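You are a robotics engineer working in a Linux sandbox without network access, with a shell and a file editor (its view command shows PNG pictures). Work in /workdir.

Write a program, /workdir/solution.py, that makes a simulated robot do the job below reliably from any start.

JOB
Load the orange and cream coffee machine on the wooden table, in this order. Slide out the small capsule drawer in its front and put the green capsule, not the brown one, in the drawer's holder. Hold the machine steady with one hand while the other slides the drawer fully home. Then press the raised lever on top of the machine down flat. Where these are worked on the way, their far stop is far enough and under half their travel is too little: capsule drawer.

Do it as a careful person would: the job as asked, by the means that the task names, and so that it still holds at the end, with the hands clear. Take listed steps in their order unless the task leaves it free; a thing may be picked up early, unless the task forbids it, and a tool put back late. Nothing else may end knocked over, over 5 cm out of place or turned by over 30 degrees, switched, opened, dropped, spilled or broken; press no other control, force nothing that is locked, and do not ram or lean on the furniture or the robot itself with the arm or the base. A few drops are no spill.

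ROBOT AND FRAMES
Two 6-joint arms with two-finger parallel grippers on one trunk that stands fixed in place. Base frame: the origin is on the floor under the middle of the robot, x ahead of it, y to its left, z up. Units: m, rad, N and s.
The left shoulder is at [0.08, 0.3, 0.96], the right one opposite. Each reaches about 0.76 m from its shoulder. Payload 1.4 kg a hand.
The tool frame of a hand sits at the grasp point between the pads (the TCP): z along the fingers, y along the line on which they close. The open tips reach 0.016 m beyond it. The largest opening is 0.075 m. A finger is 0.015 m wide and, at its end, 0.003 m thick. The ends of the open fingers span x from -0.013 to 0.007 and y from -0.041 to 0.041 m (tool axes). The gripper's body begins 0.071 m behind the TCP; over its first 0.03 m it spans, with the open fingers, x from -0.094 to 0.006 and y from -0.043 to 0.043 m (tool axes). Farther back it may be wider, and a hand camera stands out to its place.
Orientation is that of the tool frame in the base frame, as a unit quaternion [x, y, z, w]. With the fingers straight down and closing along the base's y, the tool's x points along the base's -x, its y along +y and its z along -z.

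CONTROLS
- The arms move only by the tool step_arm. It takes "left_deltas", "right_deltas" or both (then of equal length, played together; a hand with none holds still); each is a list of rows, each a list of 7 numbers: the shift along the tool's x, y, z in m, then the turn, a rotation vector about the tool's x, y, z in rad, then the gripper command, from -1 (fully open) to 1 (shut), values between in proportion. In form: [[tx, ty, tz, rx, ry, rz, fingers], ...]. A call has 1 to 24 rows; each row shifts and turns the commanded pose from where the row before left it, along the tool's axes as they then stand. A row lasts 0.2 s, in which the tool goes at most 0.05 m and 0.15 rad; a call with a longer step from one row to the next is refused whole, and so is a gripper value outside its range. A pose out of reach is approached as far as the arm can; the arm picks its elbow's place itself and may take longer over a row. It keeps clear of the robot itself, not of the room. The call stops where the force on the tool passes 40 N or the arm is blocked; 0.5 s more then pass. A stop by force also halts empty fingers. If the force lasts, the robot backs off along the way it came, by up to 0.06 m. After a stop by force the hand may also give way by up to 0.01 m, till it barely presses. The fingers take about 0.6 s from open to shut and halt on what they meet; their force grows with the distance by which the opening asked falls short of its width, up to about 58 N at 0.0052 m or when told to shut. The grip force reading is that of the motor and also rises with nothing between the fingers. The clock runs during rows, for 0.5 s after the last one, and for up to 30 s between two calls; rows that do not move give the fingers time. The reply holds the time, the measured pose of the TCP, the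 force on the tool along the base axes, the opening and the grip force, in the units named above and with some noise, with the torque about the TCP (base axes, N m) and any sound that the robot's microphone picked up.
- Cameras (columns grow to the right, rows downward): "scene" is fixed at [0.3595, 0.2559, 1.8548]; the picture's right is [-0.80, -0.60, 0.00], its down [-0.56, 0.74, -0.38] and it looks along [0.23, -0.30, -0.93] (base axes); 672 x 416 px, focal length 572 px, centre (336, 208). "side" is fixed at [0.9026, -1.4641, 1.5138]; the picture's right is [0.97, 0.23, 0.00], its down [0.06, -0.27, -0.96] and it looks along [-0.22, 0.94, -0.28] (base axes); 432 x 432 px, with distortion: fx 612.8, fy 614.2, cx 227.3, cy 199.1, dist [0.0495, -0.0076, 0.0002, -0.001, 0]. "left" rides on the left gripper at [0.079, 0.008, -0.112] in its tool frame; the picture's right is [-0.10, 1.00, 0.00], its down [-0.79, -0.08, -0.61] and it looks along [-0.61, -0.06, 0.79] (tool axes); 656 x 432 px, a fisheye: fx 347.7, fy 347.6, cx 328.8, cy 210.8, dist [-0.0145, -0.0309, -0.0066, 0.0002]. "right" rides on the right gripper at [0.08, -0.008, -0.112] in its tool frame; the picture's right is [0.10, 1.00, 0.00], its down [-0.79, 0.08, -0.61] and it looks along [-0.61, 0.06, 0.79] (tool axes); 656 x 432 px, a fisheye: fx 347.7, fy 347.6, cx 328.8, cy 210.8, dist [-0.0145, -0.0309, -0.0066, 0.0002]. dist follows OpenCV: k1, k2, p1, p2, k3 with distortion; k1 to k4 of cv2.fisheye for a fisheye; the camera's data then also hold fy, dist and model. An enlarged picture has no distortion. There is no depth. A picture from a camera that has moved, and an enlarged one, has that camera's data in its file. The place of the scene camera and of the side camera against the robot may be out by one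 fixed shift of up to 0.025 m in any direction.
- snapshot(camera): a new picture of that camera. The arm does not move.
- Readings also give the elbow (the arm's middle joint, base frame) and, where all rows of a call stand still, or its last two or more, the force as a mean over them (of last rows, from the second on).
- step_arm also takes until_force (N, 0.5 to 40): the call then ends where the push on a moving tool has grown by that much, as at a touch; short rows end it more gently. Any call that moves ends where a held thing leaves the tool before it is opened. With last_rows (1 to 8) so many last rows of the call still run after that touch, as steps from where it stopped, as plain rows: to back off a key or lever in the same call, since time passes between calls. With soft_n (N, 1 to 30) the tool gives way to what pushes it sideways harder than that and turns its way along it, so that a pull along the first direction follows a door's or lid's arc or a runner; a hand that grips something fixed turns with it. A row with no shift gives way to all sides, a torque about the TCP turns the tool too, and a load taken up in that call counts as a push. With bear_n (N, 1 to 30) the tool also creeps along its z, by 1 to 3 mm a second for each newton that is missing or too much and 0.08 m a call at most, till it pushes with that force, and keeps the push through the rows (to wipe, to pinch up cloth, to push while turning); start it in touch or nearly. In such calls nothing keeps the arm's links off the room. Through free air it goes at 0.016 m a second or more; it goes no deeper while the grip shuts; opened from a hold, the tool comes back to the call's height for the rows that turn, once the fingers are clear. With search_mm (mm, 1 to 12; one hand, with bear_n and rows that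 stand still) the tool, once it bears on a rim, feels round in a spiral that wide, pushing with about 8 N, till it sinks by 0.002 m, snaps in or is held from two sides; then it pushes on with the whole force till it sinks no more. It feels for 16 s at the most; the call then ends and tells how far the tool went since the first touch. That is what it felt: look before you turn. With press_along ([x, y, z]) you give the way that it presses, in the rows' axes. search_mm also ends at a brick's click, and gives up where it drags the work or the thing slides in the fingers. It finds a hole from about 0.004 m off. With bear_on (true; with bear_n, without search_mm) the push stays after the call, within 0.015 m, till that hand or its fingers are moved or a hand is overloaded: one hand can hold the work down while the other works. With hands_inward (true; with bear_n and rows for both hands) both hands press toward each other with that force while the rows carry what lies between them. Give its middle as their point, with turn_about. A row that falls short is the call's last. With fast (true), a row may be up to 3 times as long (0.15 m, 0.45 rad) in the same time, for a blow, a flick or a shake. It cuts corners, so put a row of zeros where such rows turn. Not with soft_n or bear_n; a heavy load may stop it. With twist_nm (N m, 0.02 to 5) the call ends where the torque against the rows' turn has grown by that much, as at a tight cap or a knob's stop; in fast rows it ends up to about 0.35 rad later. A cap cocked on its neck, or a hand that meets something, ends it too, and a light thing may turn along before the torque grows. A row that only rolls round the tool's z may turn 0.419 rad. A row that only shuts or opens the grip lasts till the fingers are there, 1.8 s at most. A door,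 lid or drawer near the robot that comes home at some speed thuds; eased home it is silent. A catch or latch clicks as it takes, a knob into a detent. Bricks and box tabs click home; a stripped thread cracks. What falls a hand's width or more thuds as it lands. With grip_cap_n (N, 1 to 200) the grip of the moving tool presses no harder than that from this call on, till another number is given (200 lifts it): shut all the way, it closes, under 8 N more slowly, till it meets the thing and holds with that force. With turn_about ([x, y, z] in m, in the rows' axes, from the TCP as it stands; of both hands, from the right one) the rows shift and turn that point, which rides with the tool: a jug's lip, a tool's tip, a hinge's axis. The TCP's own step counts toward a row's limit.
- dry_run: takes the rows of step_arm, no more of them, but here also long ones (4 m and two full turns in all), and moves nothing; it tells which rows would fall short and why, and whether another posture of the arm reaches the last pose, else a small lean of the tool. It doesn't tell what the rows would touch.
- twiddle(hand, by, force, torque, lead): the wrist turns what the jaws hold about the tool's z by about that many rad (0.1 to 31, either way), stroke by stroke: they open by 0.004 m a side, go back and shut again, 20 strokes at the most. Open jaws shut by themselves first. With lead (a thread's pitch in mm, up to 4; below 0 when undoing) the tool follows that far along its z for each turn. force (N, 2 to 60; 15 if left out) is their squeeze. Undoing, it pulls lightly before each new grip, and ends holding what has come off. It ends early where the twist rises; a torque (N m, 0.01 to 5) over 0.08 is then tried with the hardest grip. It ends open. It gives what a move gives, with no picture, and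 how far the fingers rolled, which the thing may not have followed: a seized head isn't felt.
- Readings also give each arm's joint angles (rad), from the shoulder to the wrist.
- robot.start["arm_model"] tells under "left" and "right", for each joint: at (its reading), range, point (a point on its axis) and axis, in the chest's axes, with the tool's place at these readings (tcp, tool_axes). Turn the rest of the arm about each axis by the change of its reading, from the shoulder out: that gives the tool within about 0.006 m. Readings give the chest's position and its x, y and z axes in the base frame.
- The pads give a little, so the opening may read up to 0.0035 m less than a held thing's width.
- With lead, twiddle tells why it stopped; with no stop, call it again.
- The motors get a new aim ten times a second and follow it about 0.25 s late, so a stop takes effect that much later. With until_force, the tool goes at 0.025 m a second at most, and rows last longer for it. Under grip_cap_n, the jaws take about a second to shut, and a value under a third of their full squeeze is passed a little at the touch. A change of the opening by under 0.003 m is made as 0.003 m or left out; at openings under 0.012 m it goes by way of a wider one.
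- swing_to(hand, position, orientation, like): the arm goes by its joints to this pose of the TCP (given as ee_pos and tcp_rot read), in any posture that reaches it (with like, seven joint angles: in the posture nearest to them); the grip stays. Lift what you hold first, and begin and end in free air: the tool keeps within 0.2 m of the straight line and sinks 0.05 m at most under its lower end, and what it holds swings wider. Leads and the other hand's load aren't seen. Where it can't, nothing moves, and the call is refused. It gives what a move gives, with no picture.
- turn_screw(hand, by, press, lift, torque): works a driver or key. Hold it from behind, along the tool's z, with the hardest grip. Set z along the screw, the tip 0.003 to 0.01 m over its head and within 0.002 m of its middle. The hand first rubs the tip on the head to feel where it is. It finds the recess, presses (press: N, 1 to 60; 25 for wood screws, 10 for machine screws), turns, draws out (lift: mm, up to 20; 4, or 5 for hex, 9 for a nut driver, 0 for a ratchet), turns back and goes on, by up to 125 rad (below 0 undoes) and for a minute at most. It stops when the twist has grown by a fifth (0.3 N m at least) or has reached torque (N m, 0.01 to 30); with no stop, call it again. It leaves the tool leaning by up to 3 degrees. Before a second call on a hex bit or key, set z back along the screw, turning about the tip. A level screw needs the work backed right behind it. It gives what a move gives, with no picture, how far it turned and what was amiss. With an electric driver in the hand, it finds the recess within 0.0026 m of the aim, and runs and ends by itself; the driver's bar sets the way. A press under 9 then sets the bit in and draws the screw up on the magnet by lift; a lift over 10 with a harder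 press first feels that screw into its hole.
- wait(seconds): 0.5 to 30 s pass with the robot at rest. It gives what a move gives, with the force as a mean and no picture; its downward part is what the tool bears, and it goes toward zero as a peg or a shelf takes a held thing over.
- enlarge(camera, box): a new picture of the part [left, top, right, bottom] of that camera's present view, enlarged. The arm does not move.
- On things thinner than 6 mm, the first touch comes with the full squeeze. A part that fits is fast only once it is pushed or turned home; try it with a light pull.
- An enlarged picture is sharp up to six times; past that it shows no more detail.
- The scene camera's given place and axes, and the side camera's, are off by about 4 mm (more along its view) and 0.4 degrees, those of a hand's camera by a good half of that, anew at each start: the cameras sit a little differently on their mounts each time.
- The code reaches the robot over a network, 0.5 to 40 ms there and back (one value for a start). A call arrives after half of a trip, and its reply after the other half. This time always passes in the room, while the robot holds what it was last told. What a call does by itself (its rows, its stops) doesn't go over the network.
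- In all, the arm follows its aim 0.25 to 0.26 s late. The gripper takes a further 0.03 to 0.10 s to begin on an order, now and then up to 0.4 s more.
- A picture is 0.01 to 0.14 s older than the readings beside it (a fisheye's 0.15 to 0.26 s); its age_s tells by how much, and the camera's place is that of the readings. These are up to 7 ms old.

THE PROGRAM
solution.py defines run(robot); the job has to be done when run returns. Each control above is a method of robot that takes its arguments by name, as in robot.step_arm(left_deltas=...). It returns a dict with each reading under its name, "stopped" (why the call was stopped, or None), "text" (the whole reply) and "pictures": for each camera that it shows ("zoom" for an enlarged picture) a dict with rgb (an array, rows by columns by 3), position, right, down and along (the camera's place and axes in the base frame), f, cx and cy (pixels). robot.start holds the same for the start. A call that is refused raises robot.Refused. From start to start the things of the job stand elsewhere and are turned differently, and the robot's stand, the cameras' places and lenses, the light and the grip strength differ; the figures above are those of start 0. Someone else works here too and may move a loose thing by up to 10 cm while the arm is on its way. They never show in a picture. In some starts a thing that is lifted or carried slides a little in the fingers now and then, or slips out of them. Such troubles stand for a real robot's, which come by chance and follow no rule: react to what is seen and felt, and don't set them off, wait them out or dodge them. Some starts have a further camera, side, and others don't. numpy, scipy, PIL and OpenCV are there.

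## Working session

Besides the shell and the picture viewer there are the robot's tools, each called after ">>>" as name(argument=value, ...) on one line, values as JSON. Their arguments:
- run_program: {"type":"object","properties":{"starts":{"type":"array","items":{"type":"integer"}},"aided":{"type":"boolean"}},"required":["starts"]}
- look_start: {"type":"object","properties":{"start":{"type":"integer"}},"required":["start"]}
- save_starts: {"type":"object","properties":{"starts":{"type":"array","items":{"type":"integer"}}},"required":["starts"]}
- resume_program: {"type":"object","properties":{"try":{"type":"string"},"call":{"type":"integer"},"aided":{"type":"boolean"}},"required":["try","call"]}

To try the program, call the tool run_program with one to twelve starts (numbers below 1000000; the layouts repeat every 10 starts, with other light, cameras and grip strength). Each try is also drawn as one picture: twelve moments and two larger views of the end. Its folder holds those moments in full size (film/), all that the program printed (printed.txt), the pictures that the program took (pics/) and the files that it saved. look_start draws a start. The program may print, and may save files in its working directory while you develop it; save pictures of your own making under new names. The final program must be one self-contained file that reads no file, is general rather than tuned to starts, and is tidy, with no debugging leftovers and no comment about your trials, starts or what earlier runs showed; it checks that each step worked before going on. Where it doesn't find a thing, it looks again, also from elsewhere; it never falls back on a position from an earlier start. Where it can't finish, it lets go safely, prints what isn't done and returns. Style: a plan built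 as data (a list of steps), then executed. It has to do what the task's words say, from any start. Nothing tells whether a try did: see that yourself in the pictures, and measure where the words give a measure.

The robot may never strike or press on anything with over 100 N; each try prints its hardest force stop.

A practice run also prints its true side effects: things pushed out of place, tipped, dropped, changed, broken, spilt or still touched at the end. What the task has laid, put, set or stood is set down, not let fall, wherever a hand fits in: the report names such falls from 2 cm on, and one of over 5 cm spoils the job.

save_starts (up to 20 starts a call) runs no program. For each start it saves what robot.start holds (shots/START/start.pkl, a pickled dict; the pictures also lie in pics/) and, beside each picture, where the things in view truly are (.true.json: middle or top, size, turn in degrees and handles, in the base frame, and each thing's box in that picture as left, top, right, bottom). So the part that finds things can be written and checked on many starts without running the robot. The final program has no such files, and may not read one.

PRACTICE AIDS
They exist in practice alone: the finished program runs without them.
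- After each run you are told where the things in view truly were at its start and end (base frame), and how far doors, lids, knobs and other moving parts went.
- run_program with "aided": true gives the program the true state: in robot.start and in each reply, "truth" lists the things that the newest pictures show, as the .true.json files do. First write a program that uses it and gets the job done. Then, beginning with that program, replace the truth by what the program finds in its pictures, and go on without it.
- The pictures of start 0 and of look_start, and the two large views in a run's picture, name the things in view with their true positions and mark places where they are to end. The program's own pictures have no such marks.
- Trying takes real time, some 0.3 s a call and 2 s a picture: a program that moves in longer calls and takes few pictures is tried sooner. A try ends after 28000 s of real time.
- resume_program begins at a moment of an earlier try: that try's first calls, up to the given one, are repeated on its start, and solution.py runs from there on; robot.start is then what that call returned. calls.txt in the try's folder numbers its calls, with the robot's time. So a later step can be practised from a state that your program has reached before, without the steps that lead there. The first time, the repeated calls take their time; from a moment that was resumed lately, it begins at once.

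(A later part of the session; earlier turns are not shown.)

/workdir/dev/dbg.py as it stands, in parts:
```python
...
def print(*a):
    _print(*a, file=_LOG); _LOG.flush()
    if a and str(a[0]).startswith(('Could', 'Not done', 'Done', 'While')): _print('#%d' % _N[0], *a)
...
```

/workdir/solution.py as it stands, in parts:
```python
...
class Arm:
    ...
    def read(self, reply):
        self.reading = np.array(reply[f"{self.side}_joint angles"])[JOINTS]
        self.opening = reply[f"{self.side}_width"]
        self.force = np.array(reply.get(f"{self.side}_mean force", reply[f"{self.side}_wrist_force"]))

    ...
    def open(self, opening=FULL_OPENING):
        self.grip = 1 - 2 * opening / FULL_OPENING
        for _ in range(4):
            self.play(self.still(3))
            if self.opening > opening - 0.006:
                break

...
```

```bash
cd /workdir && sed -n 561,1130p solution.py
```

```text
    return [body, body @ pose((value[SLIDE], 0, 0)), body @ pose(PIVOT, (0, -value[ANGLE], 0))]


def top_template(yaw):
    """The machine's cream top with its two buttons, as seen from above, and its middle's x."""
    steps = np.arange(-30, 31) * CELL
    x, y = np.moveaxis(np.stack(np.meshgrid(steps, steps), -1) @ pose(turn=yaw * UP)[:2, :2], 2, 0)
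    x = x + 0.041
    beyond = np.maximum(np.abs(x - 0.041) - 0.086, np.abs(y) - 0.062)
    template = np.where(beyond < 0, 1.0, np.where(beyond < 0.02, -1.0, 0.0))
    template[(np.abs(y) < 0.022) & (beyond < 0) & (x < 0.09)] = 0.0
    for button in BUTTONS:
        template[np.hypot(x - button[0], y - button[1]) < 0.011] = -4.0
    return (template - template.mean()).astype(np.float32), 0.041


def broad(mask, width):
    """The parts of a mask on GRID that are at least so wide."""
    disc = cv2.getStructuringElement(cv2.MORPH_ELLIPSE, (int(width / CELL),) * 2)
    return cv2.morphologyEx(mask.astype(np.uint8), cv2.MORPH_OPEN, disc)


def distance_from_bulk(bare, shown):
    """For each cell of GRID, the distance from anything bulky within the outline of the bare table top."""
    wood, table = broad(bare, 0.03), np.zeros(bare.shape, np.uint8)
    if wood.any():
        cv2.fillConvexPoly(table, cv2.convexHull(cv2.findNonZero(wood)), 1)
    return CELL * cv2.distanceTransform(1 - broad((table > wood) & shown, 0.06), cv2.DIST_L2, 5)


class World:
    """The robot's senses and the belief that they feed."""

    def __init__(self, robot):
        self.robot = robot
        self.chest = pose_from_axes(robot.start["chest position"], robot.start["chest axes"])
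        self.value, self.spread = np.zeros(len(DOUBTS)), np.diag(DOUBTS ** 2)
        self.value[ANGLE] = RAISED
        self.arms = {side: Arm(self, side) for side in SIDES}
        self.last_seen = {side: arm.reading for side, arm in self.arms.items()}
        self.capsule = None
        self.clutter, self.beside_bulk = [], None   # the tops of small things, and a map of large ones
        self.clicks = 0
        self.chance = np.random.default_rng(0)

    def call(self, name, **arguments):
        try:
            reply = getattr(self.robot, name)(**arguments)
        except self.robot.Refused as refusal:
            raise Trouble(f"{name} was refused: {refusal}") from refusal
        self.clicks += "heard: click" in reply["text"]
        if "left_width" in reply:
            for arm in self.arms.values():
                arm.read(reply)
        return reply

    def frame(self, group=BODY):
        return machine_frames(self.value)[group]

    @property
    def heading(self):
        """The direction from the machine's front to its back."""
        return wrapped(self.value[YAW] - np.pi)

    def doubt(self, index, amount):
        """Allow for an unseen change of these entries of the belief."""
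        extra = np.zeros(len(self.value))
        extra[index] = amount
        self.spread = self.spread + np.diag(extra ** 2)

    def view(self, camera, point=None, radius=None, fingers=True):
        """A new picture, enlarged round a point; its eye(value) is the camera's true pose."""
        lens, arm = self.robot.start["pictures"][camera], self.arms.get(camera)
        reading = arm and arm.reading

        def eye(value):
            errors = value[ERRORS[camera]]
            return arm.tool_at(reading + errors) @ arm.mount if arm else nudged(camera_pose(lens), errors)

        size = np.array(lens["rgb"].shape[1::-1])
        corners = np.r_[0, 0, size]
        if point is not None:
            local = apply(inv(eye(self.value)), point)
            angle = np.arctan2(norm(local[:2]), local[2])
            off = lens["f"] * (angle if lens.get("model") == "fisheye" else np.tan(angle))
            half = np.clip(lens["f"] * radius / norm(local), 30, 0.465 * size.min())
            border = half + np.array([0.1 * size[0] if arm else 0, 0])
            middle = np.clip((lens["cx"], lens["cy"]) + off * local[:2] / norm(local[:2]), border, size - border)
            corners = np.r_[middle - half, middle + half]
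        view = View(self.call("enlarge", camera=camera, box=[int(c) for c in corners])["pictures"]["zoom"])
        view.eye = eye
        for other in self.arms.values():
            hulls = other.hulls(other.joints, other.opening)[:5 * fingers if other is arm else None]
            view.hide([apply(inv(eye(self.value)), hull) for hull in hulls])
        return view

    def from_above(self, view, channel, height):
        """A colour map, laid onto the level plane at this height."""
        points = apply(inv(view.eye(self.value)), np.insert(GRID, 2, height, axis=2))
        pixels = view.project(points)
        shown = (pixels > 0).all(2) & (pixels < view.size).all(2) & view.free[view.index(pixels)]
        return view.sample(channel, pixels), shown

    def fit_machine(self, view, value, spread, search, scan=None, guess=None):
        """Fit the machine's model; scan = (entry, values) first tries each value for a moving part."""
        def model(trial):
            camera = inv(view.eye(trial))
            return [camera @ frame for frame in machine_frames(trial)]

        def agreement(trial):
            edges = Drawing(view, MACHINE, model(trial)).outline(groups)
            return contrast(view, edges, np.zeros((1, 2)), 1.2).sum()

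        groups = (BODY, DRAWER, LEVER)
        result = fit(view, MACHINE, groups, model, value, spread, search, guess)
        if scan is None:
            return result
        trials = np.tile(result.value, (len(scan[1]), 1))
        trials[:, scan[0]] = scan[1]
        return fit(view, MACHINE, groups, model, value, spread, guess=max(trials, key=agreement), reaches=REACHES[2:])

    def accept(self, result, matches):
        """Adopt a fit if enough of the model's edges were found in the picture."""
        good = result.matches > matches and result.share > (0.35 if result.matches > 70 else 0.42)
        if good:
            self.value, self.spread = result.value, result.spread
        return good

    def places_by_top(self):
        """Likely (x, y, z, yaw) of the machine, the likeliest last, from a search for its top from above."""
        view, places = self.view("scene"), []
        for height in TABLE_HEIGHTS:
            image = self.from_above(view, PALE, height + TOP)[0] + self.from_above(view, BRIGHT, height + TOP)[0]
            for yaw in rad(np.arange(90, 271, 6)):
                template, middle = top_template(yaw)
                scores = cv2.matchTemplate(image, template, cv2.TM_CCOEFF_NORMED)
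                row, column = np.unravel_index(scores.argmax(), scores.shape)
                place = GRID[row + 30, column + 30] - middle * np.array([np.cos(yaw), np.sin(yaw)])
                places.append((scores.max(), *place, height, yaw))
        return np.array(sorted(places))[-3:, 1:]

    def places_by_outline(self, view):
        """Likely (x, y, z, yaw) of the machine, from a search for its outline within the arms' reach."""
        def agreement(place):
            frames = [inv(view.eye(self.value)) @ frame for frame in machine_frames(np.r_[place, self.value[4:]])]
            return best_shift(view, Drawing(view, MACHINE, frames).outline([BODY]), 60)[0]

        places = itertools.product(np.arange(0.5, 0.8, 0.07), np.arange(-0.21, 0.22, 0.07), TABLE_HEIGHTS[2:3],
                                   rad(np.arange(120, 241, 12)))
        return sorted(places, key=agreement)[-12:]

    def find_machine(self, camera):
        """Search a camera's view for the machine and fit the model there; tells whether it was found."""
        self.doubt(slice(0, 4), DOUBTS[:4])
        if camera in self.arms:
            view = self.view(camera, (0.62, 0.0, 0.88), 0.3)
            places, search = self.places_by_outline(view), 60
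        else:
            places, search = self.places_by_top(), 16
            view = self.view(camera, places[-1, :3] + 0.15 * UP, 0.24)
        fits = [self.fit_machine(view, np.r_[place, self.value[4:]], self.spread, search) for place in places]
        return self.accept(max(fits, key=lambda result: result.matches), 45)

    def look_at_machine(self, camera, scan=None):
        """Refine the belief from one new picture of the machine."""
        if camera in self.arms:
            reading = self.arms[camera].reading
            self.doubt(ERRORS[camera], 0.002 + 0.015 * min(1.0, norm(reading - self.last_seen[camera])))
            self.last_seen[camera] = reading
        if scan:
            self.doubt(scan[0], np.ptp(scan[1]))
        self.doubt([0, 1, YAW, SLIDE, ANGLE], (0.002, 0.002, 0.01, 0.0015, 0.01))
        view = self.view(camera, apply(self.frame(), (0.10, 0, 0.15)), 0.24)
        best = self.fit_machine(view, self.value, self.spread, 40, scan)
        for guess in self.chance.multivariate_normal(self.value, self.spread, 8):
            if best.share < 0.6:
                guess[[SLIDE, ANGLE]] = self.value[[SLIDE, ANGLE]]
                other = self.fit_machine(view, self.value, self.spread, 120, scan, guess)
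                best = max(best, other, key=lambda result: result.matches)
        require(self.accept(best, 45), f"the {camera} camera does not show the machine as expected")

    def look_at_knob(self, camera):
        """Refine the belief from a hand camera's picture of the lever's knob."""
        self.doubt(ERRORS[camera], 0.01)
        self.doubt(ANGLE, 0.01)
        view = self.view(camera, apply(self.frame(LEVER), KNOB.corners.mean(0)), 0.08)
        result = self.fit_machine(view, self.value, self.spread, 60)
        require(self.accept(result, 14), f"the {camera} camera does not show the lever's knob")

    def scan_table(self):
        """Map the table round the machine. Gives the small things on it, the greenest first, and free places."""
        view = self.view("scene")
        camera = inv(view.eye(self.value))
        view.hide([apply(camera @ self.frame(part.group), part.corners) for part in MACHINE])
        height = self.value[2] + 2 * HALF_HEIGHT
        redness, shown = self.from_above(view, RED, height)
        near = norm(GRID - apply(self.frame(), (0.10, 0, 0))[:2], axis=2)
        paler = np.median(redness[shown & (near < 0.2)]) - redness
        bare = (shown & (abs(paler) < 0.14)).astype(np.float32)
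        self.beside_bulk = distance_from_bulk(bare * (near < 0.55), shown)

        ring = (np.abs(np.hypot(*np.mgrid[-8:9, -8:9]) - 7) < 1).astype(np.float32)
        wood, seen = [cv2.filter2D(mask, -1, ring) for mask in (bare, shown.astype(np.float32))]
        thing = cv2.GaussianBlur((shown & (paler > 0.14)).astype(np.float32), (0, 0), 2.0)
        score = thing * wood / np.maximum(seen, 0.8 * ring.sum())
        peaks = (score > 0.5) & (score == maximum_filter(score, 9)) & (near < 0.45)
        greenness = maximum_filter(self.from_above(view, GREEN, height)[0], 11)
        things = GRID[peaks][np.argsort(-(score + 2 * greenness)[peaks])][:8]
        free = GRID[::8, ::8][(cv2.blur(bare, (23, 23)) > 0.97)[::8, ::8]]
        return np.insert(things, 2, height, axis=1), np.insert(free, 2, self.value[2], axis=1)

    def gap_to_clutter(self, points):
        """How near these points come to the other things on the table."""
        gaps = [1.0]
        for top in self.clutter:
            beside, above = norm((points - top)[:, :2], axis=1) - RIM, points[:, 2] - top[2]
            gaps.append(np.hypot(np.maximum(beside, 0), np.maximum(above, 0)).min())
        if self.beside_bulk is not None:
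            column, row = ((points[:, :2] - GRID[0, 0]) / CELL).T
            beside = map_coordinates(self.beside_bulk, [row, column], order=0, mode="nearest")
            gaps.append(np.hypot(beside, np.maximum(points[:, 2] - self.value[2] - BULK_HEIGHT, 0)).min())
        return min(gaps)

    def fit_capsule(self, view, guess, doubts):
        """The capsule's pose near a guess, and how well it explains the picture (0 to 1)."""
        camera = inv(view.eye(self.value))
        frames = [camera @ frame for frame in machine_frames(self.value)]
        parts = CAPSULE + [part for part in MACHINE if part.group != LEVER]
        size = min(view.focal * RIM / norm((camera @ guess)[:3, 3]), 140)
        reaches = [reach for reach in (32, 23) if reach < 0.4 * size] + list(REACHES)
        result = fit(view, parts, [LOOSE], lambda change: frames + [camera @ nudged(guess, change)],
                     np.zeros(6), np.diag(np.square(doubts)), max(32, int(size)), reaches=reaches)
        found = nudged(guess, result.value)
        window = view.project(apply(camera @ found, block(*[(-0.022, 0.022)] * 3)))
        low, high = np.clip([window.min(0), window.max(0)], 0, view.size - 1)
        pixels = np.stack(np.meshgrid(*np.linspace(low, high, 70).T), -1).reshape(-1, 2)
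        pixels = pixels[view.free[view.index(pixels)]]
        drawing = Drawing(view, parts, frames + [camera @ found])
        expected, green = drawing.paints[drawing.seen_at(pixels)] == "green", view.sample(GREEN, pixels) > GREENISH
        return found, (result.share + (expected & green).sum() / max(1, (expected | green).sum())) / 2

    def best_capsule(self, view, guesses):
        """The capsule's pose from the best of these (guess, doubts), also tried nearer and farther; or None."""
        def best_of(trials):
            return max(((*self.fit_capsule(view, *trial), trial[1]) for trial in trials), key=lambda result: result[1])

        found, _, doubts = best_of(guesses)
        sight = found[:3, 3] - view.eye(self.value)[:3, 3]
        steps = (0, -0.008, 0.008) if norm(sight) < 0.4 else (0,)
        found, overlap, _ = best_of((pose(step * sight / norm(sight)) @ found, doubts) for step in steps)
        return found if overlap > 0.45 else None

    def look_for_capsule(self, camera, point, radius):
        """The green capsule's pose on a level support about this point, or None."""
        view = self.view(camera, point, radius)
        eye = view.eye(self.value)
        green = ((view.maps[GREEN] > GREENISH) & view.free).astype(np.uint8)
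        count, labels = cv2.connectedComponents(cv2.dilate(green, np.ones((7, 7), np.uint8)))
        spots = []
        for label in range(1, count):
            middle, size = cv2.minEnclosingCircle(np.argwhere(labels == label)[:, ::-1].astype(np.float32))
            ray = eye[:3, :3] @ view.rays(np.array([middle]))[0]
            by_level, by_size = (point[2] - eye[2, 3]) / ray[2], 0.0225 * view.focal / size
            weight = 1 / (1 + (0.1 * by_size * ray[2] / 0.008) ** 2)
            place = eye[:3, 3] + ray * (weight * by_size + (1 - weight) * by_level)
            if 0.5 < by_level / by_size < 1.8 and norm(place - point) < 1.5 * radius:
                spots.append((green[labels == label].sum(), *place))
        if not spots:
            return None
        return self.best_capsule(view, [(pose(max(spots)[1:]) @ rest, doubts) for rest, doubts in RESTING])

# ---------------------------------------------------------------- planning
< truncated lines 273-282 >
...(self, world):
        self.world = world

    def clearance(self, arm, joints, opening, parts=MACHINE):
        world = self.world
        hulls = arm.hulls(joints, opening)
        points = skin(hulls)
        local = [apply(inv(frame), points) for frame in machine_frames(world.value)]
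        gaps = [distance_to(part, local[part.group]) for part in parts]
        gaps += [2 * (points[:, 2].min() - world.value[2]), distance_to(TRUNK, apply(inv(world.chest), points))]
        other = cKDTree(skin(arm.other.hulls(arm.other.joints, arm.other.opening)))
        gaps += [world.gap_to_clutter(points), other.query(points, distance_upper_bound=0.1)[0].min() - 0.02]
        return min(gaps)

    def reach(self, arm, poses):
        """The least leeway of the arm's joints at these poses."""
        postures = [arm.solve(goal, arm.rest) for goal in poses]
        return min(UNREACHABLE if joints is None else arm.leeway(joints) for joints in postures)

    def ratings(self, arm, poses, opening, parts=MACHINE, room=ROOM):
        """For each pose 1 where room and reach are ample, and below 0 where it can't be taken."""
        ratings, joints = np.full(len(poses), UNREACHABLE), arm.rest
        for k, goal in enumerate(poses):
            joints = arm.solve(goal, joints)
            if joints is None:
                break
            ratings[k] = min(1.0, (arm.leeway(joints) - 0.05) / 0.2, self.clearance(arm, joints, opening, parts) / room)
        return ratings

    def rate(self, arm, poses, opening=FULL_OPENING, parts=MACHINE, room=ROOM):
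        return self.ratings(arm, poses, opening, parts, room).min()

    def route(self, arm, start, goal):
        """The stops of the first route that keeps clear of everything known, else of the clearest; or None."""
        high = self.world.value[2] + 0.30
        back, ahead = backed(start, 0.08), backed(goal, 0.08)
        up, over = [raised(end, max(0.03, high - end[2, 3])) for end in (start, goal)]
        routes = [[], [ahead], [back], [back, ahead], [up, over], [arm.home], [back, arm.home], [back, arm.home, ahead]]
        for change in DETOURS:
            via = nudged(start, difference(start, goal) / 2 + change)
            routes += [[via], [back, via, ahead]]
        best, best_stops = -0.8, None
        for route in routes:
            stops = [start, *route, goal]
            way = [start] + [step for a, b in zip(stops, stops[1:]) for step in line(a, b, 0.02, 0.12)]
            ratings, growth = self.ratings(arm, way, arm.opening), 0.3 * np.arange(len(way))
            wanted = np.minimum(1.0, np.minimum(ratings[0] + growth, ratings[-1] + growth[::-1]))
            margin = (ratings - wanted).min() if ratings[-1] > UNREACHABLE else UNREACHABLE
            if margin > best:
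                best, best_stops = margin, stops[1:]
            if best > -0.25:
                break
        return best_stops

    def way_to(self, arm, goal):
        """The stops on the way to a pose, if need be by the arm's home; or None."""
        if direct := self.route(arm, arm.tool, goal):
            return direct
        there = self.route(arm, arm.tool, arm.home)
        onward = there and self.route(arm, arm.home, goal)
        return onward and there + onward

    def travel(self, arm, goal):
        stops = self.way_to(arm, goal)
        require(stops, f"the {arm.side} arm finds no clear way")
        arm.move(*stops)

    def lifting(self, arm, tool):
        """Two poses that lead away from this one: up by as much as there is room for, then back along the fingers."""
        ways = [[raised(backed(tool, distance), height) for distance in (0, 0.015, 0.03, 0.05)]
                for height in (0.015, 0.008, 0.002)]
        above, *_, away = max(ways, key=lambda way: self.rate(arm, way, arm.opening))
        return above, away

    def go_home(self, arm):
        if norm(difference(arm.tool, arm.home)[:3]) > 0.04:
            self.travel(arm, arm.home)


PINCH = np.array([-0.003, 0.0, 0.005])   # the middle of the pads, in the tool's frame
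GRASP_OPENING = 0.058
GRASP_TILTS = rad([45, 35, 25, 12, 0, -12, -24, -35])
GRASP_TURNS = rad(sorted(range(-105, 106, 15), key=abs))
LYING = rad(78)                          # of a lying capsule's axis from upright
BUT_DRAWER = [part for part in MACHINE if part.group != DRAWER]

# The heading of a grasp counts from the axis of a lying capsule, else from the base's x.
Grasp = namedtuple("Grasp", "arm heading tilt")


def lies(capsule):
    return abs(capsule[2, 2]) < 0.7


def facing(capsule):
    return np.arctan2(capsule[1, 2], capsule[0, 2]) if lies(capsule) else 0.0


def lean_of(in_hand):
    """The tilt of the hand at which the held capsule is upright."""
    return np.arctan2(-in_hand[0, 2], -in_hand[2, 2])


class Handling:
    """Plans how the capsule gets to the holder: directly, or by way of a place on the table."""

    def __init__(self, world, planner, arms, free_places):
        self.world, self.planner, self.arms = world, planner, arms
        self.places = self.handy(free_places)
        self.seatable, self.takeable = {}, {}
        self.tried = []

    def handy(self, places):
        """Some of these places, spread out, that are near a shoulder and away from the drawer."""
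        tab, chosen = apply(self.world.frame(), TAB + (TRAVEL, 0, 0)), []

        def effort(place):
            reach = min(abs(norm((place - arm.pivots[1])[:2]) - 0.33) for arm in self.arms)
            return reach + max(0.0, 0.2 - norm((place - tab)[:2]))

        for place in sorted(places, key=effort):
            if all(norm(place - other) > 0.06 for other in chosen):
                chosen.append(place)
        return chosen[:8]

    def seat(self):
        """The capsule's pose in the holder of the open drawer."""
        return self.world.frame() @ pose(HOLDER + (max(self.world.value[SLIDE], OUT), 0, HALF_HEIGHT))

    def in_drawer(self, capsule):
        return norm(capsule[:3, 3] - self.seat()[:3, 3]) < 0.06

    def under_drawer(self, capsule):
        x, y, z = apply(inv(self.seat()), capsule[:3, 3])
        return -0.02 < x < 0.09 and abs(y) < 0.07 and z < -0.1

    def pinch(self, capsule, grasp):
        """The tool pose of a grasp: at the rim if the capsule is upright, else near its middle."""
        axis = capsule[:3, 2]
        if axis[2] > 0.7:
            offset = 0.0125 * axis
        else:
            offset = 0.006 * abs(np.cos(grasp.heading)) * axis + 0.004 * UP if lies(capsule) else 0.008 * UP
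            offset = offset + 0.006 * self.in_drawer(capsule) * UP
        return hand_pose(capsule[:3, 3] + offset, facing(capsule) + grasp.heading, grasp.tilt) @ pose(-PINCH)

    def held(self, capsule, grasp):
        """The capsule's pose in the tool's frame, once the fingers have turned it square to themselves."""
        if lies(capsule):
            grasp = grasp._replace(heading=np.round(grasp.heading / rad(90)) * rad(90))
        return inv(self.pinch(capsule, grasp)) @ capsule

    def grasps(self, capsule):
        """All grasps with their demerits, those that strain the wrist least first."""
        options = []
        for arm in self.arms:
            bearing = arm.bearing(capsule[:3, 3])
            headings = [(bearing + turn, 0.0) for turn in GRASP_TURNS]
            if lies(capsule):
                headings = [(rad(square + askew), abs(askew) / 60) for square in (0, 90, 180, 270)
                            for askew in (0, -20, 20)]
            for (heading, demerit), tilt in itertools.product(headings, GRASP_TILTS):
                turn = abs(wrapped(facing(capsule) + heading - bearing))
                demerit += 0.15 * turn + 0.3 * max(0, abs(bearing) - 0.6) + 0.1 * self.arms.index(arm)
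                demerit += 0.2 * sum(old.arm is arm and abs(wrapped(heading - old.heading)) < 0.4 for old in self.tried)
                if turn < rad(125):
                    options.append((demerit, Grasp(arm, heading, tilt)))
        return sorted(options, key=lambda option: option[0])

    def rate(self, capsule, grasp):
        """The rating of a grasp and the way to it; below 0 if something would hide the capsule from the hand."""
        tool = self.pinch(capsule, grasp)
        sight = np.linspace(capsule[:3, 3], (backed(tool, 0.05) @ grasp.arm.mount)[:3, 3], 20)
        if any(norm(sight - place, axis=1).min() < 0.035 for place in self.world.clutter):
            return -1.0
        parts = BUT_DRAWER if self.in_drawer(capsule) else MACHINE
        return self.planner.rate(grasp.arm, [backed(tool, way) for way in (0, 0.04, 0.08)], GRASP_OPENING, parts)

    def seating(self, arm, in_hand):
        """(rating, tool pose) of the best way to stand the held capsule in the holder."""
        lean, level = lean_of(in_hand), inv(in_hand)
        if abs(in_hand[1, 2]) > 0.5 or not rad(20) < lean < rad(98):
            return UNREACHABLE, None
        level = pose(turn=(np.pi / 2 - np.arctan2(level[1, 1], level[0, 1])) * UP) @ level
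        level = pose(turn=(0, max(0.0, lean - rad(80)), 0)) @ level
        options = []
        for swing in rad(np.arange(-50, 51, 10)):
            tool = pose(self.seat()[:3, 3], (self.world.heading + swing) * UP) @ level
            rating = self.planner.rate(arm, [tool, raised(tool, 0.06)], GRASP_OPENING, BUT_DRAWER)
            options.append((rating - 0.2 * abs(swing), tool))
        return first_choice(options)

    def direct_grasps(self, capsule, least):
        """(merit, grasp) of the grasps, rated at least so well, with which the capsule can be seated."""
        for demerit, grasp in self.grasps(capsule):
            in_hand = self.held(capsule, grasp)
            key = (grasp.arm, round(lean_of(in_hand), 1), abs(in_hand[1, 2]) > 0.5)
            if key not in self.seatable:
                self.seatable[key] = self.seating(grasp.arm, in_hand)[0]
            if self.seatable[key] > 0.3 and (rating := self.rate(capsule, grasp)) > least:
                yield rating + self.seatable[key] - demerit - 0.5 * abs(key[1] - rad(45)), grasp

    def can_be_taken(self, index, angle, heading):
        """Whether a capsule at one of the places, its axis at this angle toward heading, has a direct grasp."""
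        key = (index, angle, round(wrapped(heading) / rad(15)) if angle else 0)
        if key not in self.takeable:
            capsule = pose(self.places[index] + 0.016 * UP, key[2] * rad(15) * UP) @ pose(turn=(0, angle, 0))
            self.takeable[key] = any(merit > 0.9 for merit, _ in self.direct_grasps(capsule, 0.5))
        return self.takeable[key]

    def setting_down(self, arm, in_hand):
        """(demerit, tool pose) that leaves the held capsule on the table, fit for a direct grasp; or None."""
        options = []
        for tilt, angle in itertools.product(GRASP_TILTS, (0.0, LYING)):
            axis = (hand_pose((0, 0, 0), 0.0, tilt) @ in_hand)[:3, 2]
            slant = abs(np.arctan2(norm(axis[:2]), axis[2]) - angle)
            if slant < rad(26):
                options.append((0.5 * angle + slant, tilt, angle))
        for (demerit, tilt, angle), turn, (index, place) in itertools.product(
                sorted(options)[:4], GRASP_TURNS, enumerate(self.places)):
            tool = hand_pose((0, 0, 0), arm.bearing(place) + turn, tilt)
            corners = apply(tool @ in_hand, np.vstack([part.corners for part in CAPSULE]))
            tool[:3, 3] = place + 0.002 * UP - (*corners.mean(0)[:2], corners[:, 2].min())
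            if (self.can_be_taken(index, angle, facing(tool @ in_hand))
                    and self.planner.rate(arm, [tool, backed(tool, 0.06)], GRASP_OPENING) > 0.4):
                return demerit, tool
        return None

    def indirect_grasps(self, capsule, least):
        """(merit, grasp) of the grasps with which the capsule can be righted or moved to a better place."""
        kinds = set()
        for demerit, grasp in self.grasps(capsule):
            in_hand = self.held(capsule, grasp)
            kind = (grasp.arm, *np.round(in_hand[:3, 2], 1))
            if kind not in kinds and (rating := self.rate(capsule, grasp)) > least:
                kinds.add(kind)
                if setting := self.setting_down(grasp.arm, in_hand):
                    yield rating - demerit - setting[0], grasp

    def choose(self, capsule):
        """The best grasp: a direct one if there is any, and a cramped one only if there is no other; or None."""
        if self.world.gap_to_clutter(capsule[None, :3, 3]) == 0:
            self.world.beside_bulk = None   # the capsule shows on top of what seemed bulky, so that is flat
        for least, kind in itertools.product((0.4, 0.0), (self.direct_grasps, self.indirect_grasps)):
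            if options := list(kind(capsule, least)):
                return first_choice(options)[1]
        return None


# ---------------------------------------------------------------- the steps

KNOB_GRIP = np.array([0.166, 0.0, 0.003])   # in the lever's frame
TAB_TILT = rad(52)
KNOB_TILTS = rad([50, 90])                  # of the hand on the flat and on the raised lever
HOLD_TILTS, HOLD_SWINGS = rad([45, 55, 65, 72, 78]), rad([40, 55, 70, 85])
CAPSULE_GRIP, HANDLE_GRIP = 12, 35
HOLD_FORCE, MOST_LEVER_FORCE = 8.0, 30.0
SLIDES = (SLIDE, np.linspace(0, TRAVEL, 19))
ANGLES = (ANGLE, np.linspace(0, RAISED, 19))
LOW_ANGLES = (ANGLE, rad(np.linspace(0, 33, 23)))
SEARCH_PLACES = [(0.22, 0.0), (0.32, 0.15), (0.32, -0.15), (0.10, 0.17), (0.10, -0.17)]   # in the machine's frame


class Job:
    """The steps and their checks. The worker moves drawer and lever, the helper steadies the machine."""

    def __init__(self, robot):
        self.world = World(robot)
        self.planner = Planner(self.world)
        self.worker = self.helper = self.carrier = self.handling = None
        self.in_hand = self.taken_at = None   # the capsule in the tool's frame, and the tool when it took it
        self.holding = self.loaded = self.latched = False
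        self.tab_grip = 0.0                   # how far the tool is in front of the drawer's origin
        self.variety = 0.0                    # how much of a rating is left to chance

    def pick(self, options):
        """(rating, choice) of the best of these (rating, demerit, choice); after trouble, of one of the good ones."""
        return first_choice((rating * (1 - self.variety * self.world.chance.random()) - demerit, rating, choice)
                            for rating, demerit, choice in options)[1:]

    def at(self, group, point, tilt, swing=0.0):
        """A tool pose at a point of the machine, facing its front but for a swing to the side."""
        return hand_pose(apply(self.world.frame(group), point), self.world.heading + swing, tilt)

    def at_tab(self, out=0.0):
        return self.at(DRAWER, TAB + (out, 0, 0), TAB_TILT)

    def at_knob(self, angle):
        """The tool pose that pinches the ends of the lever's knob when the lever stands at this angle."""
```

```bash
cd /workdir && sed -n 1131,1570p solution.py
```

```text
        knob = apply(pose(PIVOT, (0, -angle, 0)), KNOB_GRIP)
        return self.at(BODY, knob, np.interp(angle, (0, RAISED), KNOB_TILTS)) @ pose(-PINCH)

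    def survey(self, arm, scan=None):
        """Look at the machine from well in front of it, which also calibrates this arm."""
        views = []
        for tilt, swing in itertools.product(rad([50, 65]), rad(np.arange(0, 91, 15))):
            view = backed(self.at(DRAWER, TAB + (0, 0, 0.01), tilt, -arm.outward * swing), 0.11)
            views.append((self.planner.rate(arm, [view]), 0.1 * swing ** 2 + 2 * tilt, view))
        self.planner.travel(arm, self.pick(views)[1])
        self.world.look_at_machine(arm.side, scan)

    def overview(self, scan):
        """Look at the machine from above with the hands out of the way, or else from the front."""
        self.clear_hands()
        try:
            self.world.look_at_machine("scene", scan)
        except Trouble:
            self.survey(self.worker, scan)

    # The machine

    def find_machine(self):
        world = self.world
        found = world.find_machine("scene")
        for arm in world.arms.values():
            if not found:
                arm.move(arm.lookout)
                found = world.find_machine(arm.side)
                arm.move(arm.home)
        require(found, "the coffee machine is not to be seen")
        self.share_work(lambda arm: min(self.planner.reach(arm, [self.at_tab(), self.at_tab(TRAVEL)]),
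                                        10 * self.best_hold(arm.other)[0]))
        self.overview(SLIDES)

    def share_work(self, fitness):
        self.helper, self.worker = sorted(self.world.arms.values(), key=fitness)

    def check_reach(self):
        require(self.planner.reach(self.worker, [self.at_tab()]) > 0, "the drawer is out of reach")

    def best_hold(self, arm):
        """(rating, tool pose in the machine's frame) of the best way to bear on the top, beside the lever."""
        parts = [part for part in MACHINE if part.group != BODY or part.high[2] > TOP]
        frame, options = self.world.frame(), []
        for x, tilt, swing in itertools.product((0.02, 0.04), HOLD_TILTS, HOLD_SWINGS):
            tool = backed(self.at(BODY, (x, -0.038 * arm.outward, TOP + 0.004), tilt, -arm.outward * swing), 0.016)
            way = [tool, raised(tool, 0.025), backed(raised(tool, 0.025), 0.07)]
            options.append((self.planner.rate(arm, way, 0.0, parts, 2 * ROOM), 0.1 * tilt, inv(frame) @ tool))
        return self.pick(options)

    def hold_machine(self):
        """Press the helper's shut fingertips on the machine's top."""
        arm, world = self.helper, self.world
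        self.planner.go_home(self.worker)
        self.survey(arm)
        arm.shut(HANDLE_GRIP)
        _, hold = self.best_hold(arm)
        for distance in (0.07, 0.01):
            self.planner.travel(arm, backed(raised(world.frame() @ hold, 0.025), distance))
            world.look_at_machine(arm.side)
        tool = world.frame() @ hold
        arm.settle(raised(tool, 0.008), tolerance=0.003)
        self.holding = True
        arm.move(raised(tool, -0.005), shift=0.006, touching=True)
        arm.press(tool, -HOLD_FORCE * UP, HOLD_FORCE, shift=0.012)

    def check_held(self):
        """The fingertips have to be on the top, which stops them well short of their command."""
        arm = self.helper
        x, y, z = apply(inv(self.world.frame()) @ arm.tool, (0, 0, 0.016))
        require(abs(x - 0.03) < 0.04 and abs(y) < 0.06 and abs(z - TOP) < 0.02
                and difference(arm.aim, arm.tool_at(arm.reading))[2] > 0.02, "the hand does not bear on the machine")

    def release_machine(self):
        if self.holding:
            self.holding = False
            self.helper.relax()
            self.helper.move(backed(raised(self.helper.tool, 0.025), 0.04))
            self.planner.go_home(self.helper)
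            self.helper.open()

    # The drawer

    def held_slide(self):
        return apply(inv(self.world.frame()), self.worker.tool[:3, 3])[0] - self.tab_grip

    def grip_tab(self):
        arm = self.worker
        self.survey(arm)
        self.planner.travel(arm, backed(self.at_tab(), 0.045))
        self.world.look_at_machine(arm.side)
        arm.settle(self.at_tab())
        arm.shut(HANDLE_GRIP)
        require(0.038 < arm.opening < 0.05, f"the fingers have not got the drawer's tab ({arm.opening:.3f} m open)")
        self.tab_grip += self.held_slide() - self.world.value[SLIDE]

    def slide(self, to, done):
        """Move the gripped drawer to stand out by this much, pushing harder until done() says so."""
        arm, world = self.worker, self.world
        start, way = arm.tool, to - self.held_slide()
        for lead in np.arange(0, 0.045, 0.004):
            arm.move(pose((way + np.sign(way) * lead) * world.frame()[:3, 0]) @ start, shift=0.006, touching=True)
            if done():
                break
        arm.relax()
        world.value[SLIDE] = np.clip(self.held_slide(), 0, TRAVEL)

    def leave_tab(self):
        self.worker.open()
        self.worker.move(backed(self.worker.tool, 0.05))

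    def drawer_is_out(self):
        return self.world.value[SLIDE] > OUT

    def open_drawer(self):
        """Pull the drawer out of its catch, see that the machine has stayed behind, and pull on."""
        world = self.world
        self.grip_tab()
        for to in (0.018, TRAVEL - 0.001, TRAVEL - 0.001):
            if self.held_slide() < to - 0.004:
                self.slide(to, lambda: self.held_slide() > to - 0.002)
                world.look_at_machine(self.worker.side)
                world.value[SLIDE] = np.clip(self.held_slide(), 0, TRAVEL)
                require(world.value[SLIDE] > 0.006, "the drawer sticks in its catch")
        self.leave_tab()

    def check_drawer_pulled(self):
        require(self.drawer_is_out(), f"the drawer is out by only {self.world.value[SLIDE]:.3f} m")

    def check_drawer_out(self):
        self.overview(SLIDES)
        self.check_drawer_pulled()

    def shut_drawer(self):
        world = self.world
        self.grip_tab()
        clicks = world.clicks
        if self.held_slide() > 0.02:
            self.slide(0.012, lambda: self.held_slide() < 0.016)
        self.check_held()
        self.slide(-0.005, lambda: world.clicks > clicks or self.held_slide() < -0.010)
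        self.latched = world.clicks > clicks
        self.leave_tab()

    def drawer_is_in(self):
        return self.world.value[SLIDE] < 0.002

    def check_drawer_pushed(self):
        require(self.latched or self.world.value[SLIDE] < 0.004, "the drawer does not go home")

    def check_drawer_home(self):
        """Where the catch was heard to take, the picture need not be as exact."""
        self.overview(SLIDES)
        slide = self.world.value[SLIDE]
        require(self.drawer_is_in() or (self.latched and slide < 0.005), f"the drawer stands out by {slide:.3f} m")

    # The capsule

    def sightings(self, things):
        """Look for the capsule: from above at the small things and round the machine, then with the hands."""
        world = self.world
        points = [apply(world.frame(), (*place, HALF_HEIGHT)) for place in SEARCH_PLACES]
        for point in [*(things[:4] - HALF_HEIGHT * UP), self.handling.seat()[:3, 3]]:
            yield world.look_for_capsule("scene", point, 0.05)
        for point in points:
            yield world.look_for_capsule("scene", point, 0.12)
        for point in points:
            views = [(arm, hand_pose(point, arm.bearing(point) + turn, rad(50)) @ pose((0, 0, -0.22), (0, rad(38), 0)))
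                     for turn in GRASP_TURNS[:9] for arm in world.arms.values()]
            arm, view = max(views, key=lambda entry: self.planner.rate(entry[0], entry[1:]))
            self.planner.travel(arm, view)
            found = world.look_for_capsule(arm.side, point, 0.16)
            self.planner.go_home(arm)
            yield found

    def find_capsule(self):
        world, tried = self.world, self.handling.tried if self.handling else []
        self.clear_hands()
        things, free_places = world.scan_table()
        self.handling = Handling(world, self.planner, [self.worker, self.helper], free_places)
        self.handling.tried = tried
        world.capsule = next((found for found in self.sightings(things) if found is not None), None)
        require(world.capsule is not None, "the green capsule is not to be seen")
        world.clutter = [place for place in things if norm((place - world.capsule[:3, 3])[:2]) > 0.03]

    def check_found(self):
        """A capsule that has fallen into the holder and stands well there may stay."""
        self.loaded = self.handling.in_drawer(self.world.capsule) and self.stands_in_holder()

    def capsule_is_in(self):
        return self.loaded

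    def capsule_is_free(self):
        return not self.handling.under_drawer(self.world.capsule) or self.handling.choose(self.world.capsule)

    def free_capsule(self):
        """Push the drawer out of the way, move the capsule from under it, and pull the drawer out again."""
        for action in (self.hold_machine, self.shut_drawer, self.release_machine,
                       self.find_capsule, self.lift_capsule, self.set_down,
                       self.hold_machine, self.open_drawer, self.release_machine, self.find_capsule):
            action()

    def approach(self, grasp):
        """Close in on the capsule, looking as the hand goes; tells whether it lies still and suits the grasp."""
        world, arm = self.world, grasp.arm
        for distance in (0.08, 0.05, 0.03, 0.03, 0.03):
            expected = world.capsule
            self.planner.travel(arm, backed(self.handling.pinch(expected, grasp), distance))
            if self.handling.in_drawer(expected):
                world.look_at_machine(arm.side)
            else:
                world.capsule = world.look_for_capsule(arm.side, expected[:3, 3], distance + 0.02)
                require(world.capsule is not None, "the capsule is not seen where it was")
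            shift, turn = norm((world.capsule - expected)[:3, [3, 2]], axis=0)
            if shift > 0.025 or turn > 0.4:
                break
            if distance == 0.03 and shift < 0.008:
                return self.handling.rate(world.capsule, grasp) > 0
        return False

    def lift_capsule(self):
        world, arm = self.world, None
        for _ in range(5):
            grasp = self.handling.choose(world.capsule)
            require(grasp, "there is no room to take the capsule")
            self.handling.tried.append(grasp)
            if grasp.arm is not arm:
                arm = grasp.arm
                self.planner.go_home(arm.other)
                self.survey(arm)
                arm.open(GRASP_OPENING)
            if self.approach(grasp):
                arm.settle(self.handling.pinch(world.capsule, grasp), shift=0.01)
                arm.shut(CAPSULE_GRIP)
                self.check_opening(arm)
                self.handling.tried.clear()
                self.carrier, self.in_hand, self.taken_at = arm, self.handling.held(world.capsule, grasp), arm.tool
                arm.move(*self.planner.lifting(arm, arm.tool), shift=0.012)
                return self.check_in_hand()
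        raise Trouble("the capsule does not stay in its place")

    def set_down(self):
        """Set the held capsule on the table where it is easy to take, or else back where it was."""
        arm = self.carrier
        setting, tool = self.handling.setting_down(arm, self.in_hand), raised(self.taken_at, 0.002)
        if setting and self.planner.way_to(arm, self.planner.lifting(arm, setting[1])[1]):
            tool = setting[1]
        above, away = self.planner.lifting(arm, tool)
        self.planner.travel(arm, away)
        arm.move(above, shift=0.012)
        arm.move(tool, shift=0.006)
        arm.open(GRASP_OPENING)
        self.carrier = None
        arm.move(backed(arm.tool, 0.08), shift=0.015)
        arm.open()

    def take_capsule(self):
        """Pick the capsule up, after righting it or moving it on the table where that is needed."""
        for _ in range(5):
            self.lift_capsule()
            if self.handling.seating(self.carrier, self.in_hand)[0] > 0.2:
                return
            self.set_down()
            self.find_capsule()
        raise Trouble("the capsule can't be taken in a way that suits the holder")

    def check_opening(self, arm):
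        require(0.024 < arm.opening < 0.043, f"the capsule is not in the fingers ({arm.opening:.3f} m open)")

    def check_in_hand(self):
        """Make sure that the capsule is in the fingers, and see how it sits there now."""
        arm, world = self.carrier, self.world
        self.check_opening(arm)
        view = world.view(arm.side, apply(arm.tool, self.in_hand[:3, 3]), 0.045, fingers=False)
        guesses = [arm.tool @ pose(PINCH, (0, turn, 0)) @ pose(-PINCH) @ self.in_hand for turn in (0, -0.4, 0.4)]
        found = world.best_capsule(view, [(guess, [0.005] * 3 + [0.15] * 3) for guess in guesses])
        require(found is not None, "the capsule is not seen in the fingers")
        self.in_hand = inv(arm.tool) @ found

    def seating_pose(self):
        rating, tool = self.handling.seating(self.carrier, self.in_hand)
        require(rating > 0, "the capsule has slid too far in the fingers")
        return tool

    def set_capsule(self):
        arm = self.carrier
        self.planner.travel(arm, raised(self.seating_pose(), 0.06))
        for height in (0.024, 0.019):
            self.check_in_hand()
            self.world.look_at_machine(arm.side)
            tool = self.seating_pose()
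            arm.settle(raised(tool, height), shift=0.008)
        arm.move(raised(tool, 0.009), shift=0.005)
        arm.move(raised(tool, 0.003), shift=0.005)
        arm.open(GRASP_OPENING)
        self.carrier = None
        arm.move(raised(arm.tool, 0.04), shift=0.012)
        arm.open()

    def stands_in_holder(self):
        self.planner.go_home(self.helper)
        self.survey(self.worker)
        seat = self.handling.seat()
        view = self.world.view(self.worker.side, seat[:3, 3], 0.05)
        found, overlap = self.world.fit_capsule(view, seat, (0.003, 0.003, 0.006, 0.2, 0.2, 0.001))
        return overlap > 0.45 and abs(found[2, 3] - seat[2, 3]) < 0.005 and found[2, 2] > np.cos(rad(15))

    def check_seated(self):
        require(self.stands_in_holder(), "the capsule does not stand in the holder")

    # The lever

    def held_angle(self):
        x, _, z = apply(inv(self.world.frame()) @ self.worker.tool, PINCH) - PIVOT
        return np.arctan2(z, x) - np.arctan2(KNOB_GRIP[2], KNOB_GRIP[0])

    def look_at_lever(self):
        """A steep lever shows its angle from above, a low one from the front."""
        self.overview(ANGLES)
        self.survey(self.worker, LOW_ANGLES if self.world.value[ANGLE] < rad(28) else None)

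    def grip_knob(self):
        world, arm = self.world, self.worker
        self.look_at_lever()
        for distance in (0.07, 0.035):
            self.planner.travel(arm, backed(self.at_knob(world.value[ANGLE]), distance))
            world.look_at_knob(arm.side)
        arm.settle(self.at_knob(world.value[ANGLE]))
        arm.shut(HANDLE_GRIP)
        require(0.038 < arm.opening < 0.05, f"the fingers have not got the lever's knob (opening {arm.opening:.3f} m)")

    def press_lever(self):
        """Work the pinched knob down in short strokes, each just hard enough to gain a few degrees.

        Under one long push the soft arm would slam the lever down as soon as it gives.
        """
        self.share_work(lambda arm: self.planner.reach(arm, [self.at_knob(RAISED), self.at_knob(0)]))
        world, arm = self.world, self.worker
        self.grip_knob()
        force, angle, clicks, stalls = 4.0, self.held_angle(), world.clicks, 0
        while force < MOST_LEVER_FORCE and arm.opening > 0.035 and stalls < (1 if world.clicks > clicks else 6):
            forward = min(force * np.sin(angle), 2 + 0.25 * force)   # more would tip the machine
            push = world.frame()[:3, :3] @ (forward, 0, -np.sqrt(force ** 2 - forward ** 2))
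            arm.press(self.at_knob(angle), push, lasting=4.0, shift=0.04)
            gain, angle = np.degrees(angle - self.held_angle()), self.held_angle()
            force = max(2.0, force + np.clip(0.6 * (2.2 - gain), -5, 1.3))
            stalls += angle < rad(6) and gain < 1
        world.value[ANGLE] = max(angle, 0.0)
        arm.relax()
        arm.open()
        arm.move(backed(arm.tool, 0.05))

    def check_lever_flat(self):
        self.look_at_lever()
        angle = np.degrees(self.world.value[ANGLE])
        require(angle < 3, f"the lever stands at {angle:.0f} degrees")

    # Letting go

    def clear_hands(self):
        for arm in self.world.arms.values():
            self.planner.go_home(arm)

    def check_clear(self):
        for arm in self.world.arms.values():
            require(self.planner.clearance(arm, arm.joints, arm.opening) > ROOM, f"the {arm.side} hand is not clear")

    def free_hand(self, arm):
        """Take the pressure off a hand, open it and draw it back."""
        arm.relax()
        if arm is self.helper and self.holding:
            self.release_machine()
        elif arm.grip > -1:
            arm.open()
            arm.move(backed(arm.tool, 0.04))

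    def put_back(self):
        """Set the capsule down if it is still between the fingers."""
        self.carrier.shut(CAPSULE_GRIP)
        if self.carrier.opening > 0.024:
            self.set_down()

    def let_go(self):
        """Set down what is held and draw both hands back, as far as each of these moves succeeds."""
        moves = [self.put_back] if self.carrier else []
        if self.worker:
            moves += [lambda: self.free_hand(self.worker), lambda: self.free_hand(self.helper), self.clear_hands]
        for move in moves:
            try:
                move()
            except (Trouble, ValueError, cv2.error) as trouble:
                print(f"While letting go: {trouble}.")
        self.carrier, self.variety = None, 0.3


# ---------------------------------------------------------------- the plan

# A step is left out where `unless` holds. After trouble the hands let go, the machine is sought
# anew, and the job goes on from so many steps `back`.
Step = namedtuple("Step", "name act check back tries unless", defaults=[None])
PLAN = [
    Step("find the coffee machine", Job.find_machine, Job.check_reach, 0, 3),
    Step("steady the machine", Job.hold_machine, Job.check_held, 0, 4, Job.drawer_is_out),
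    Step("slide the drawer out", Job.open_drawer, Job.check_drawer_pulled, 1, 3, Job.drawer_is_out),
    Step("take the hands off", Job.release_machine, Job.check_drawer_out, 2, 3),
    Step("find the green capsule", Job.find_capsule, Job.check_found, 0, 3),
    Step("fetch the capsule from under the drawer", Job.free_capsule, Job.check_drawer_out, 4, 3, Job.capsule_is_free),
    Step("pick up the green capsule", Job.take_capsule, Job.check_in_hand, 5, 8, Job.capsule_is_in),
    Step("put the capsule in the holder", Job.set_capsule, Job.check_seated, 6, 6, Job.capsule_is_in),
    Step("hold the machine steady", Job.hold_machine, Job.check_held, 0, 4, Job.drawer_is_in),
    Step("slide the drawer home", Job.shut_drawer, Job.check_drawer_pushed, 1, 3, Job.drawer_is_in),
    Step("let go of the machine", Job.release_machine, Job.check_drawer_home, 2, 3),
    Step("press the lever flat", Job.press_lever, Job.check_lever_flat, 0, 4),
    Step("take the hands clear", Job.clear_hands, Job.check_clear, 0, 3),
]


def run(robot):
    job = Job(robot)
    failures = Counter()
    index, troubled = 0, False
    while index < len(PLAN):
        step = PLAN[index]
        try:
            if troubled and index > 0:
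                job.find_machine()
            if not (step.unless and step.unless(job)):
                step.act(job)
                step.check(job)
            index, troubled = index + 1, False
        except (Trouble, ValueError, cv2.error) as trouble:
            print(f"Could not {step.name}: {trouble}.")
            job.let_go()
            failures[step] += 1
            if failures[step] == step.tries:
                print("Not done:", "; ".join(left.name for left in PLAN[index:]))
                return
            index, troubled = index - step.back, True
    print("Done: the capsule is in, the drawer is home and the lever is flat.")
```

```bash
cd /workdir && sed -n 828,846p solution.py; python3 - <<'E'
import ast,re,collections
src=open('solution.py').read()
t=ast.parse(src)
names=[]
for n in ast.walk(t):
    if isinstance(n,(ast.FunctionDef,ast.ClassDef)): names.append(n.name)
for n in t.body:
    if isinstance(n,ast.Assign):
        for x in n.targets:
            for y in ast.walk(x):
                if isinstance(y,ast.Name): names.append(y.id)
    if isinstance(n,(ast.Import,ast.ImportFrom)):
        for a in n.names: names.append(a.asname or a.name)
for nm in sorted(set(names)):
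    if len(re.findall(r'\b'+nm+r'\b',src))<2: print('unused',nm)
E
grep -n -i -E "truth|debug|open\(|start [0-9]|trial run|TODO" solution.py | grep -v "arm.open\|\.open("
```

```text
        if not spots:
            return None
        return self.best_capsule(view, [(pose(max(spots)[1:]) @ rest, doubts) for rest, doubts in RESTING])

# ---------------------------------------------------------------- planning

ROOM = 0.02   # clearance that counts as ample
UNREACHABLE = -9.0
DETOURS = [np.r_[step, 0, 0, 0] * size for size in (0.06, 0.12) for step in block((-1, 0), (0, -1, 1), (0, 1, -1))]


class Planner:
    """Tests poses for reach and clearance, and moves the arms between them."""

    def __init__(self, world):
        self.world = world

    def clearance(self, arm, joints, opening, parts=MACHINE):
        world = self.world
unused run
526:    def open(self, opening=FULL_OPENING):
```

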